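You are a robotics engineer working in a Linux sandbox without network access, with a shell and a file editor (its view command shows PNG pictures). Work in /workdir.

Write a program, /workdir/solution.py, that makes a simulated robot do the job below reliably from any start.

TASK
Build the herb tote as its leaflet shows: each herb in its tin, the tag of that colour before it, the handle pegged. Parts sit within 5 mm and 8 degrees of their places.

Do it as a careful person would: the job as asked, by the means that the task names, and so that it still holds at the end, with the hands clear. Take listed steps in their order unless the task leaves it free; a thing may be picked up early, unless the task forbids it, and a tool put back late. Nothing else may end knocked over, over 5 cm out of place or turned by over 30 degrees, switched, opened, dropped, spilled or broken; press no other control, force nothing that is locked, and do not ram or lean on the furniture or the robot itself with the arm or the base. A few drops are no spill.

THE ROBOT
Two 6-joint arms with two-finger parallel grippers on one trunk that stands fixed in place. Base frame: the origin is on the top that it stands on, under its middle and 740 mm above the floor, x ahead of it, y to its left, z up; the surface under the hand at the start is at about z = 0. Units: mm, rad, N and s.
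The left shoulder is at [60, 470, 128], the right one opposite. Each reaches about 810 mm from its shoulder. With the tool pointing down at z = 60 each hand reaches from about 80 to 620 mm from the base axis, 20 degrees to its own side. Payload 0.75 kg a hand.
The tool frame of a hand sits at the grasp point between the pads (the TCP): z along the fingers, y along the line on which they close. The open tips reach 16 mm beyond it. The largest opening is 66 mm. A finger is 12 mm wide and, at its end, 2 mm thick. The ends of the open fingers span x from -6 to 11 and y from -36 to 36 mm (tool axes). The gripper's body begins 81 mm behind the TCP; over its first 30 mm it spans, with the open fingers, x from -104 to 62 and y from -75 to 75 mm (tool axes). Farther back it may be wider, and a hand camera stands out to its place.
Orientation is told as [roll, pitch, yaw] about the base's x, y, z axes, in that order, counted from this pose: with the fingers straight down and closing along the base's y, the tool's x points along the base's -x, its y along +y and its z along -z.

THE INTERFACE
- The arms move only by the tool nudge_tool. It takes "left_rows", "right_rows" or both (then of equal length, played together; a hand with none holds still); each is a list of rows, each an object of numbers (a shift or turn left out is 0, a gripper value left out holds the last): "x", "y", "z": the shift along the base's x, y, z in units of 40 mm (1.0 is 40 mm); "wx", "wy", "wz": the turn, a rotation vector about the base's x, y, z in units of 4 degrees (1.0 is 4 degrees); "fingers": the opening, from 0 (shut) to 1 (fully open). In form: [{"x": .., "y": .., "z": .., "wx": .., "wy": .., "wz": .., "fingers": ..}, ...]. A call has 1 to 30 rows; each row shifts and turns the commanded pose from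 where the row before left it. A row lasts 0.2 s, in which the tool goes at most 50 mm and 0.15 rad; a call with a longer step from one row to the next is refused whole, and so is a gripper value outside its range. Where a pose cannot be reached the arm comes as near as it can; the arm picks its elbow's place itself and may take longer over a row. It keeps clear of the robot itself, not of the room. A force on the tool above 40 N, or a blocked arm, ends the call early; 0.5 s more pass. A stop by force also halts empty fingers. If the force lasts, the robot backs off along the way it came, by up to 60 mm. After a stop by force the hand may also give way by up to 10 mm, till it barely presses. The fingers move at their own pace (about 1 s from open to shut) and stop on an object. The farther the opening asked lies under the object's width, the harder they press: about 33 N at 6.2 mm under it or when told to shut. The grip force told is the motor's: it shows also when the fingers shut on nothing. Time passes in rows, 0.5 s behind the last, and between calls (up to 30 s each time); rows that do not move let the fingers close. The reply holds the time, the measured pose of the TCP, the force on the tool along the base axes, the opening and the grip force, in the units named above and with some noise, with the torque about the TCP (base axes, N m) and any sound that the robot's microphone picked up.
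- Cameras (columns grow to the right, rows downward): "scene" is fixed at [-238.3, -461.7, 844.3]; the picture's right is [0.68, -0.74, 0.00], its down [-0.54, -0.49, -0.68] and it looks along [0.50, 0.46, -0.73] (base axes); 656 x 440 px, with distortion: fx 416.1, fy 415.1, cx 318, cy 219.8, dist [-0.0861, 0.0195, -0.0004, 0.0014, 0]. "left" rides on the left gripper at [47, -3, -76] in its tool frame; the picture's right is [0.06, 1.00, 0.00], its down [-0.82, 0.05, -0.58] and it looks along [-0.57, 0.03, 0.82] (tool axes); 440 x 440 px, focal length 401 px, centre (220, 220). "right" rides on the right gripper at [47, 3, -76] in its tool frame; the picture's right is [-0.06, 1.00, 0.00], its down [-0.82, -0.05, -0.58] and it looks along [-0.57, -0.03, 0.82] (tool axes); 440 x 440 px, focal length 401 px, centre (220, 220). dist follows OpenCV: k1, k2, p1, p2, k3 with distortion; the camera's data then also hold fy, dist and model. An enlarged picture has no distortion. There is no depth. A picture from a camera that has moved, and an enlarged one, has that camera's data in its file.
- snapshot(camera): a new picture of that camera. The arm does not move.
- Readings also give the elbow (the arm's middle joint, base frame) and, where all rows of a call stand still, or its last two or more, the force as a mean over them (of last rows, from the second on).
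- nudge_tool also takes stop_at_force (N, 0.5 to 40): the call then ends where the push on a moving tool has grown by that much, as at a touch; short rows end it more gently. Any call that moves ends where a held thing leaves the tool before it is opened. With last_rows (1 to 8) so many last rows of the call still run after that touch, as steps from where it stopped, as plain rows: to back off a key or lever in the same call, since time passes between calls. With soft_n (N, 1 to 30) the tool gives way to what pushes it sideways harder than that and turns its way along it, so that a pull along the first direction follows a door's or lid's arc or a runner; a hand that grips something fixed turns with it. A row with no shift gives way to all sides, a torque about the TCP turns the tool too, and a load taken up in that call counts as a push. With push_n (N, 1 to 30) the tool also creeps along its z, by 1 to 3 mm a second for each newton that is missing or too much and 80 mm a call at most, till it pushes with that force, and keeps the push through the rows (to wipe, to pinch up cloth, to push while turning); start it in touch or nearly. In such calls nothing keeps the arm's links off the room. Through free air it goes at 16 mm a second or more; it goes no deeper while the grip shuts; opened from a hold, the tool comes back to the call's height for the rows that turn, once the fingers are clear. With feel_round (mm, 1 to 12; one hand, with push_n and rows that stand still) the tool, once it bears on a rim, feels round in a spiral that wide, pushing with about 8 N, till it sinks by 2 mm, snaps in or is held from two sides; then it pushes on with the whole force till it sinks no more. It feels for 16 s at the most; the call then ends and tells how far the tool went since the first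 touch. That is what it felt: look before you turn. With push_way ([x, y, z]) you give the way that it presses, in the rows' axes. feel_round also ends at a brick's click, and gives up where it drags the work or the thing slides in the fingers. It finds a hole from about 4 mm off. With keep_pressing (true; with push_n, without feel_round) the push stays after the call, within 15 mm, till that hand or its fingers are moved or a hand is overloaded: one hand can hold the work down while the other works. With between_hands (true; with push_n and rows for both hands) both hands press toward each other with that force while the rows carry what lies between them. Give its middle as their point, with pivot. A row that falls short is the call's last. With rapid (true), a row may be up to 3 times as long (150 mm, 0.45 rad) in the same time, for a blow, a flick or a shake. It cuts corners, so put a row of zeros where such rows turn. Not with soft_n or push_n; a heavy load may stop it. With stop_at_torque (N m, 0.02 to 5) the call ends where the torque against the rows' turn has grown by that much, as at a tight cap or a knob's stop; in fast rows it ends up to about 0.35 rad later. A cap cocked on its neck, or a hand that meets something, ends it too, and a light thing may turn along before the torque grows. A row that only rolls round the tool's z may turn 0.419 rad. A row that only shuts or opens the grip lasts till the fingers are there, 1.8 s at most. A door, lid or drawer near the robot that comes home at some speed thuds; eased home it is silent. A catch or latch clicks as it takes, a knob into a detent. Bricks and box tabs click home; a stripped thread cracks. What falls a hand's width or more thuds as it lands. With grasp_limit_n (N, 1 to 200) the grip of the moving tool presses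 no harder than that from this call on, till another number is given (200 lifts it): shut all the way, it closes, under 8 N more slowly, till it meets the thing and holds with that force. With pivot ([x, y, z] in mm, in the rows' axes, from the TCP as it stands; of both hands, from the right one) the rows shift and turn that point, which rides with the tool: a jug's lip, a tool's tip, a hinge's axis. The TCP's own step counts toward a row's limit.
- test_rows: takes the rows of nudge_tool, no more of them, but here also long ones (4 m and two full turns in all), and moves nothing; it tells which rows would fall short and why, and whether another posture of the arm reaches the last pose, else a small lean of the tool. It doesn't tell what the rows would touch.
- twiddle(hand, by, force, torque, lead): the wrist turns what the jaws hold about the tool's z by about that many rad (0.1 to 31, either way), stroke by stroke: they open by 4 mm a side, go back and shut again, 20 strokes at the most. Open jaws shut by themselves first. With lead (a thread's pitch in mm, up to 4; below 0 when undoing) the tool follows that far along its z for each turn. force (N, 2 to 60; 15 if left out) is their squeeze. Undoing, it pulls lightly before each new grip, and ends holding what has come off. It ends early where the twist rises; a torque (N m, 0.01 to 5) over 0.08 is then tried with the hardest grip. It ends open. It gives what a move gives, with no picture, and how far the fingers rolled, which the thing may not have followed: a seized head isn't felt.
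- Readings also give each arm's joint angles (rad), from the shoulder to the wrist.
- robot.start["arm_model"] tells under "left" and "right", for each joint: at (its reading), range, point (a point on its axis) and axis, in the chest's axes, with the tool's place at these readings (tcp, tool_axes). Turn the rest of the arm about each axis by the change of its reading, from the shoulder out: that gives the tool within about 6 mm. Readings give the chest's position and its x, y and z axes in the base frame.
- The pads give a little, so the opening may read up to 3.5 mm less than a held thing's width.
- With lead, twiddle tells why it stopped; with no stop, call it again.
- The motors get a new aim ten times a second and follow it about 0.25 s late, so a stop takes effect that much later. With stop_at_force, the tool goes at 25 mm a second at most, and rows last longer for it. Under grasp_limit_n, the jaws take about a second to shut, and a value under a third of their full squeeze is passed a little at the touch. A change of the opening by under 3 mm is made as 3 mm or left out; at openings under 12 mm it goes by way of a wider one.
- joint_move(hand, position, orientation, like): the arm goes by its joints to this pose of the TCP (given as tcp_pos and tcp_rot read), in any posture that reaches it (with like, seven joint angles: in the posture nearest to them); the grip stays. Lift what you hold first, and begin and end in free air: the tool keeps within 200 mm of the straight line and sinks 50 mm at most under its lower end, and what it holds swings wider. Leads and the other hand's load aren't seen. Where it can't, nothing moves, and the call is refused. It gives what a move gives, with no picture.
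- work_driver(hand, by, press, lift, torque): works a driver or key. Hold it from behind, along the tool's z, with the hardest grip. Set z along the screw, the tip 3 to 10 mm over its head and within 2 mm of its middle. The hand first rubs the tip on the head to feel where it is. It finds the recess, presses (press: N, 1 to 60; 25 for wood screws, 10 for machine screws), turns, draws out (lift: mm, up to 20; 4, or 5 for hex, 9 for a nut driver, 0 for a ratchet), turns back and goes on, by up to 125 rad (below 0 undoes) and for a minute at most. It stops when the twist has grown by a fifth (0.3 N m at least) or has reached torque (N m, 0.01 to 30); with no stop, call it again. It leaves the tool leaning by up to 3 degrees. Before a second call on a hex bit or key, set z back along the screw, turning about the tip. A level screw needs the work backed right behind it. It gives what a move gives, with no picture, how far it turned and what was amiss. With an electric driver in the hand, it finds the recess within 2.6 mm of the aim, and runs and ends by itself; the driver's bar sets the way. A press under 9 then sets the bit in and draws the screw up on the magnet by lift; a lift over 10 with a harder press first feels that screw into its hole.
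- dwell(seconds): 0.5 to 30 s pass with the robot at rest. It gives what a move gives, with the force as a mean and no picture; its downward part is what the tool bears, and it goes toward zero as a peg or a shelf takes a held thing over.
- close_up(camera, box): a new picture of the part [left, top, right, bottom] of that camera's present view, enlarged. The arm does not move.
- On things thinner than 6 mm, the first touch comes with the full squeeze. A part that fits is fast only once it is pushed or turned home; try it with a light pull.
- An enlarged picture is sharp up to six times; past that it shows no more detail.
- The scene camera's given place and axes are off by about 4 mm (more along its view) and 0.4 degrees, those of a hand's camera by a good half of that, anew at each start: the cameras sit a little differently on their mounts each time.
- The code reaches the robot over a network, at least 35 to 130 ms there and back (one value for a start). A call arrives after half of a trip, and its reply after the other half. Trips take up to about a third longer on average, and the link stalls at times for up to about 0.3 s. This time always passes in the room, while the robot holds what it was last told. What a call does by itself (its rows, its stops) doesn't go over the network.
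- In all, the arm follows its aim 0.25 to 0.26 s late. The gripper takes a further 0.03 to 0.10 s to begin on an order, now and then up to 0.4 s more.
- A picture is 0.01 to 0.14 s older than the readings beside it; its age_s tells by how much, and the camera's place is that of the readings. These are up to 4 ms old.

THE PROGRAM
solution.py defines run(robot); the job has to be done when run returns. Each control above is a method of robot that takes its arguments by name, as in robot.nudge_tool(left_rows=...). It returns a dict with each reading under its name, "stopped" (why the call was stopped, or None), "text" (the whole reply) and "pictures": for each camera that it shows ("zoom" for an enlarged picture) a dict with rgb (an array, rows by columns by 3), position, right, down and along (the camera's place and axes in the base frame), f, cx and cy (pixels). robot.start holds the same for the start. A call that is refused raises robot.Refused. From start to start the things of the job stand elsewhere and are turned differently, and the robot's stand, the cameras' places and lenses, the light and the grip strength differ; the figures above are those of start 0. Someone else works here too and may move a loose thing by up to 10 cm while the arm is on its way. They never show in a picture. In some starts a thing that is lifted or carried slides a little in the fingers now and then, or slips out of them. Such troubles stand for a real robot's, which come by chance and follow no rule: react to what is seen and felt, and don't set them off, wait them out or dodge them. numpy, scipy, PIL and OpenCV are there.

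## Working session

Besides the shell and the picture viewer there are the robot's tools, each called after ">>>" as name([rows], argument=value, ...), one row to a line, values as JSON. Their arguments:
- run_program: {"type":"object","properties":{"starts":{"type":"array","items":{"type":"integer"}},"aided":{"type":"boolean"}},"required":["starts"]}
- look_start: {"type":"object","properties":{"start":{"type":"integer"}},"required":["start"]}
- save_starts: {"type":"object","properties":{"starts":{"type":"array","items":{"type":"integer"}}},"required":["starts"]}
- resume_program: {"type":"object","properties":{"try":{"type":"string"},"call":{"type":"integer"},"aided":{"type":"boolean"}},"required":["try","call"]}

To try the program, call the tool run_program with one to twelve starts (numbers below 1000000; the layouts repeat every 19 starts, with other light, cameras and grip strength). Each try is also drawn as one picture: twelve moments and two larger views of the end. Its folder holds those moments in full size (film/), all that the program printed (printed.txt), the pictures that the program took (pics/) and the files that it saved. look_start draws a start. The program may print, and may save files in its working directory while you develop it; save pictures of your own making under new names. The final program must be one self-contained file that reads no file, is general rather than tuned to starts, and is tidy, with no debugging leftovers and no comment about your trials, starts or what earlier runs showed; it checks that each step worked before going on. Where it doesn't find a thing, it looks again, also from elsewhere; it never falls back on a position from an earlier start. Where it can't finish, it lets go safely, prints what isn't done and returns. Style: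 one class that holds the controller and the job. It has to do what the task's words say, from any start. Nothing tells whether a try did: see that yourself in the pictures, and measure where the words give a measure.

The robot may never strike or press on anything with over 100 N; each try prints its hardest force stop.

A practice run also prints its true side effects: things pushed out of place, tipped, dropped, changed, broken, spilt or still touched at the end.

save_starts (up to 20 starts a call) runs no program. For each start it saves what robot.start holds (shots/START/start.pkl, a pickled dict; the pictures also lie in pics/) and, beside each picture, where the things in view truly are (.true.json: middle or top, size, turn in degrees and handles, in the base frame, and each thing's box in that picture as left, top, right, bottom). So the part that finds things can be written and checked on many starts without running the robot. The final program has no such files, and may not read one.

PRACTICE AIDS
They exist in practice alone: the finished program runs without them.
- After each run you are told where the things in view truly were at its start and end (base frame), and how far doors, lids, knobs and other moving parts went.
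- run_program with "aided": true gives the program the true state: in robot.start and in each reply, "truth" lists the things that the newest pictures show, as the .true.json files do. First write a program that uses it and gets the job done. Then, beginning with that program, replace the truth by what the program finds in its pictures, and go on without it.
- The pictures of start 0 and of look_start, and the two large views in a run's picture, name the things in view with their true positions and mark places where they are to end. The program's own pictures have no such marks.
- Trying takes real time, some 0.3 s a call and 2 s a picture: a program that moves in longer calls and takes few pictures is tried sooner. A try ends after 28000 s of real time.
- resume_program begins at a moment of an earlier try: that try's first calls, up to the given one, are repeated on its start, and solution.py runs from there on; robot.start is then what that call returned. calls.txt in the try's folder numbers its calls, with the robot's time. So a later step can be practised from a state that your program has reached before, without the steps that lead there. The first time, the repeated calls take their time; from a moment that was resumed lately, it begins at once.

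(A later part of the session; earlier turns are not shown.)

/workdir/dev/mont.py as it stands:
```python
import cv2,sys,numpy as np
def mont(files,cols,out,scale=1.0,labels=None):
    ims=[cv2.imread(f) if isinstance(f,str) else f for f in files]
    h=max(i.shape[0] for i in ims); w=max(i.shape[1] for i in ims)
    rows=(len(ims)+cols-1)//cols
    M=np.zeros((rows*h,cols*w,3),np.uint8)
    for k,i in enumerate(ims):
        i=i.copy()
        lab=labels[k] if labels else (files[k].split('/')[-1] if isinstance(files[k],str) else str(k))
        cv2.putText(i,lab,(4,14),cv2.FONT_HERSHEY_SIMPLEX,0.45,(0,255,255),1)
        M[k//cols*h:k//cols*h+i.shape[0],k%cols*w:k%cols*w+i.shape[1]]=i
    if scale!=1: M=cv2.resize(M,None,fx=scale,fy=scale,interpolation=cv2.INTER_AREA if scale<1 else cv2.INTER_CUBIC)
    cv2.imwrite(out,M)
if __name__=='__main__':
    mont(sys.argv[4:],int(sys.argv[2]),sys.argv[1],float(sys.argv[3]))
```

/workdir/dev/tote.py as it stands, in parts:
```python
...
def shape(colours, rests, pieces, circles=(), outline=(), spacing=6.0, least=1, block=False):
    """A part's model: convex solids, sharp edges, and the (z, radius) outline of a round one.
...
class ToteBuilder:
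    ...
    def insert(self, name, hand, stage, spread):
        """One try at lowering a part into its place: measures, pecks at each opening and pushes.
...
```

View /workdir/view/e1.png

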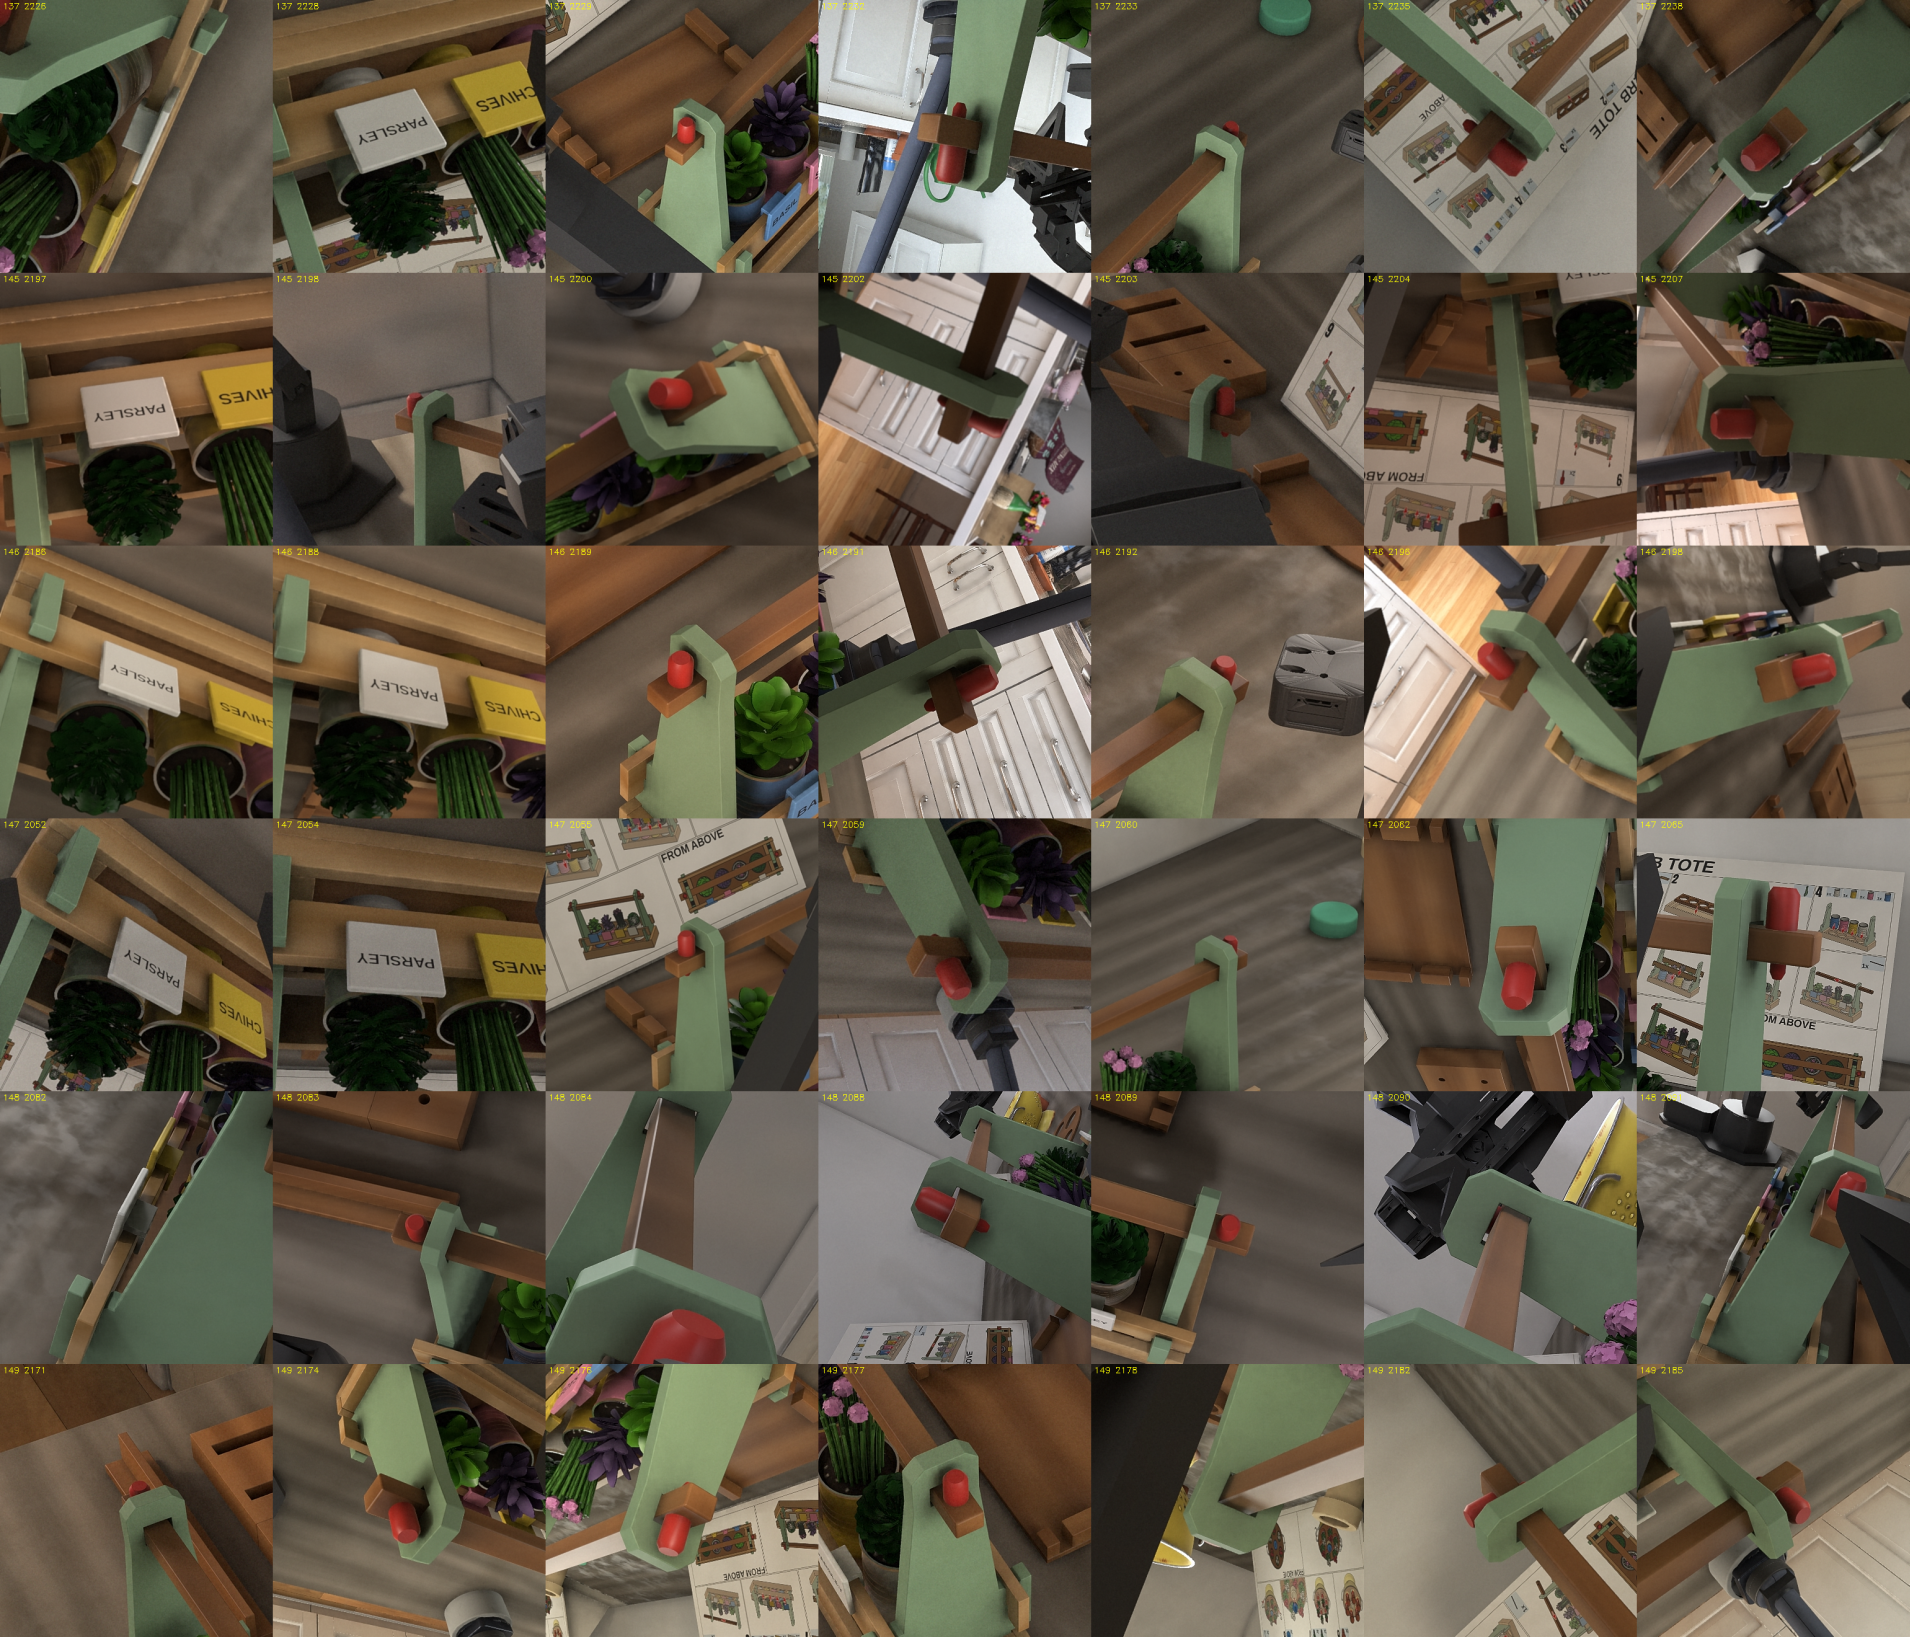

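View /workdir/view/e2.png

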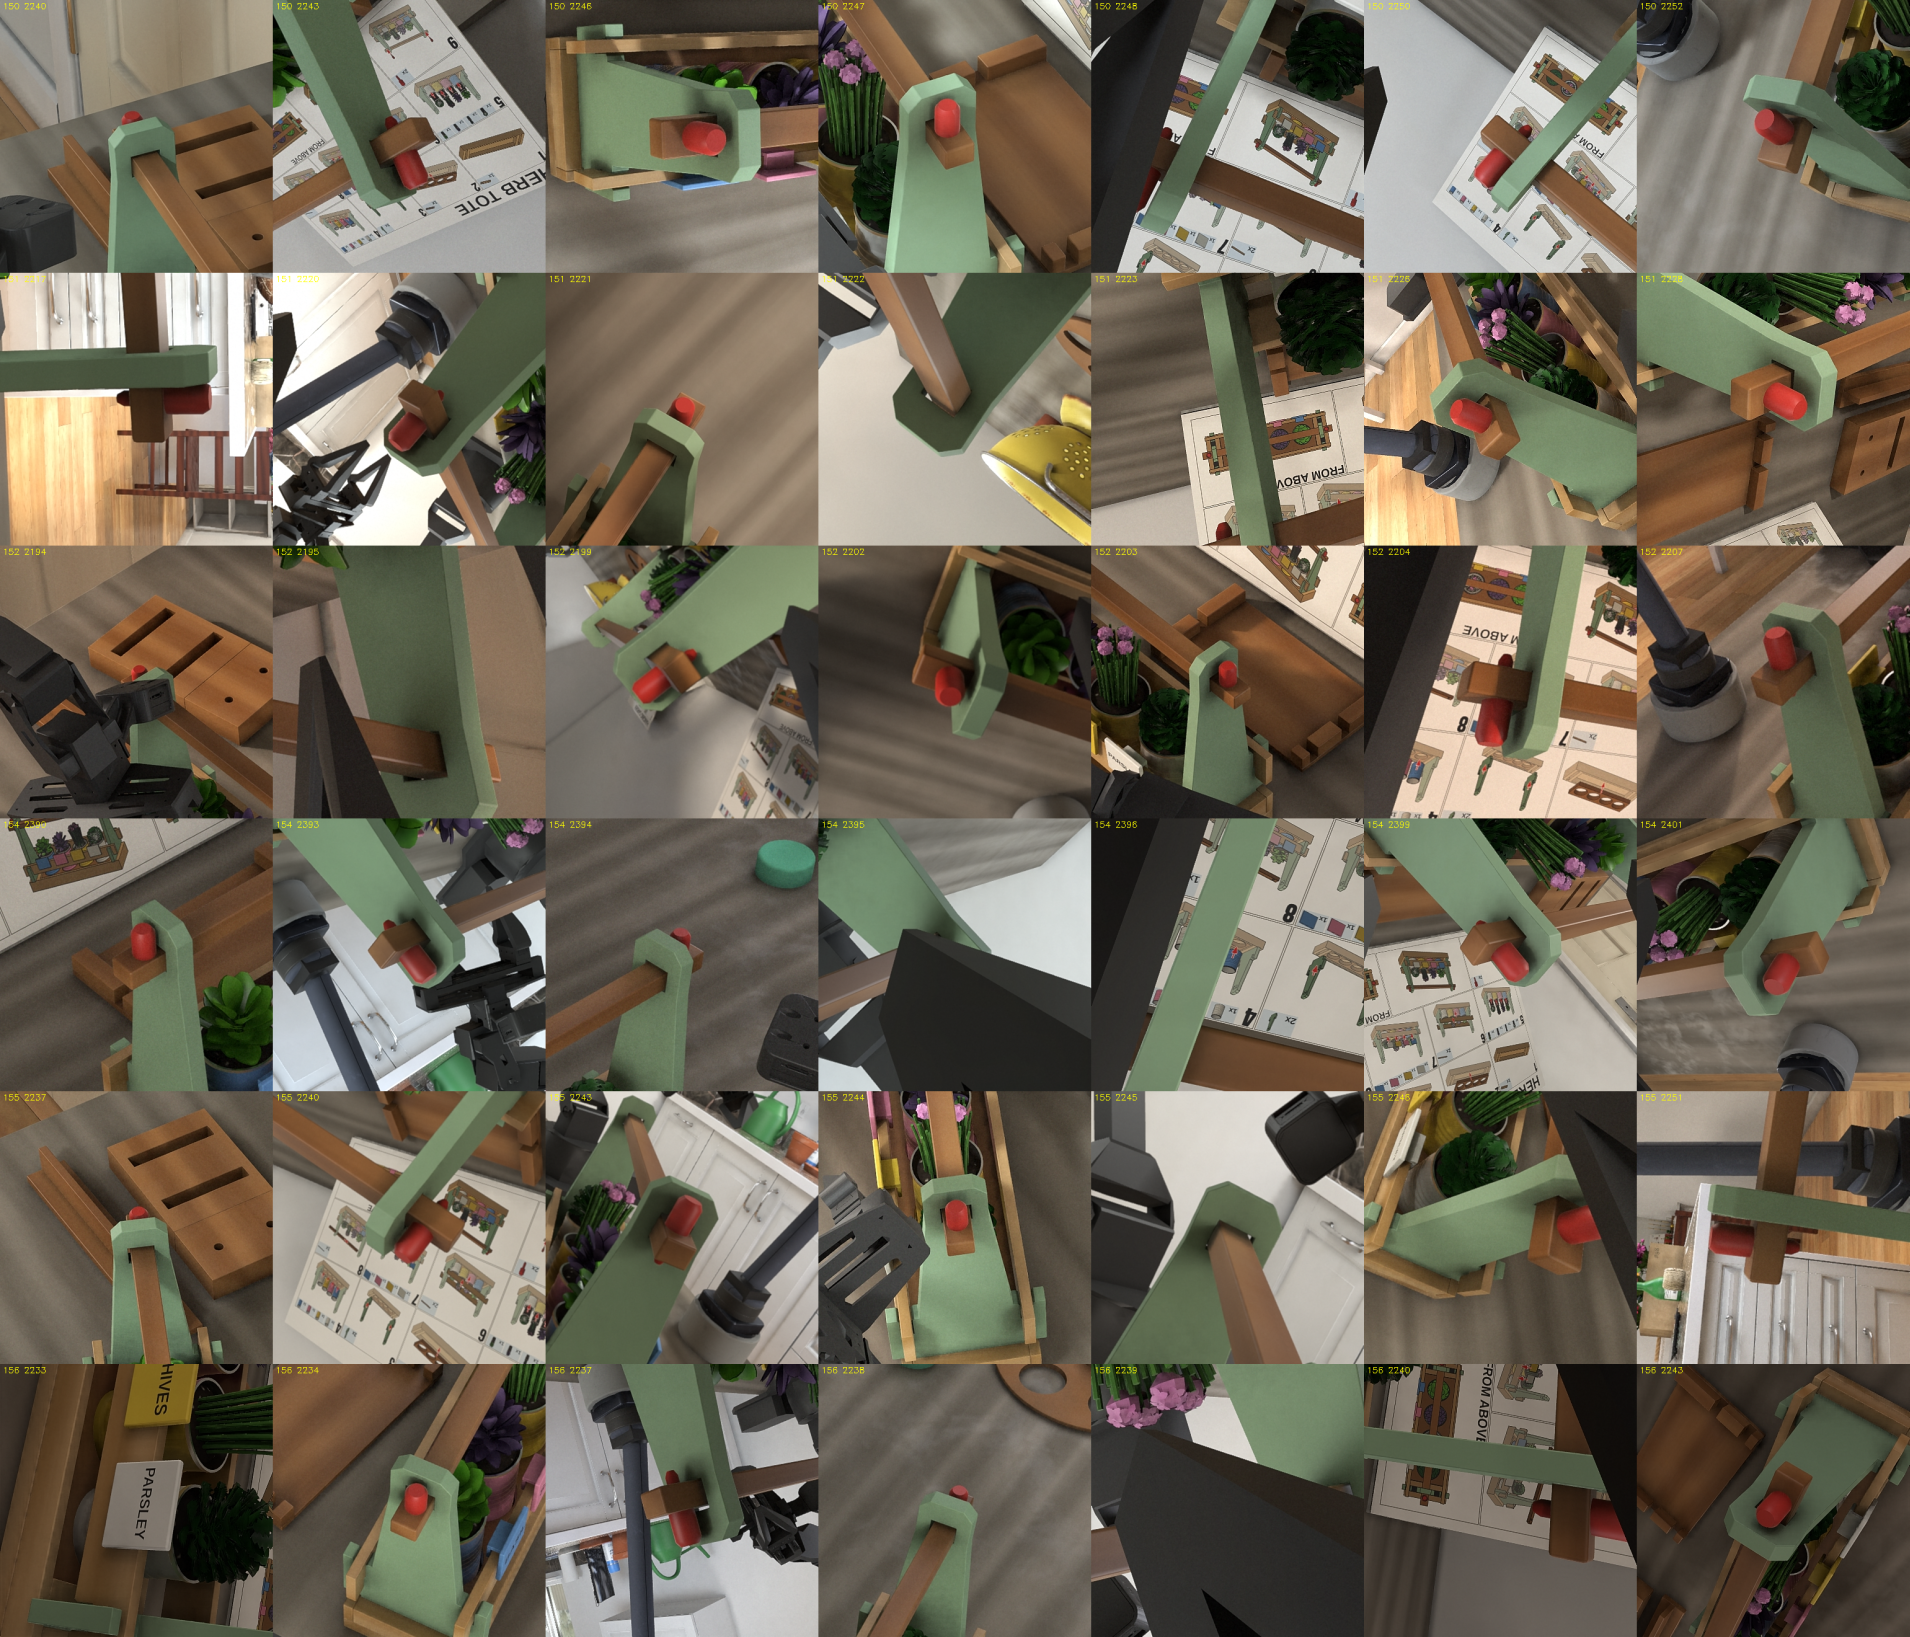

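```bash
cd /workdir; cat > dev/endpics2.py <<'EOF'
import sys,glob,os,cv2
sys.path.insert(0,'/workdir/dev')
from mont import mont
runs=sys.argv[4:]; a=int(sys.argv[1]); b=int(sys.argv[2])
ims=[];labs=[]
for run in runs:
    p=sorted(glob.glob(f'/workdir/runs/{run}/pics/*zoom.png'),key=lambda f:int(os.path.basename(f).split('_')[0]))
    for f in p[-a:-b]:
        i=cv2.imread(f); i=i[:, max(0,(i.shape[1]-440)//2):][:440, :440]
        ims.append(i); labs.append(run[-3:]+' '+os.path.basename(f).split('_')[0])
mont(ims,a-b,'/workdir/view/a.png',float(sys.argv[3]),labs)
EOF
python3 dev/endpics2.py 15 7 0.55 038_start148 038_start149 038_start150 038_start151 038_start152 038_start154 038_start155
```

```text
(no output)
```

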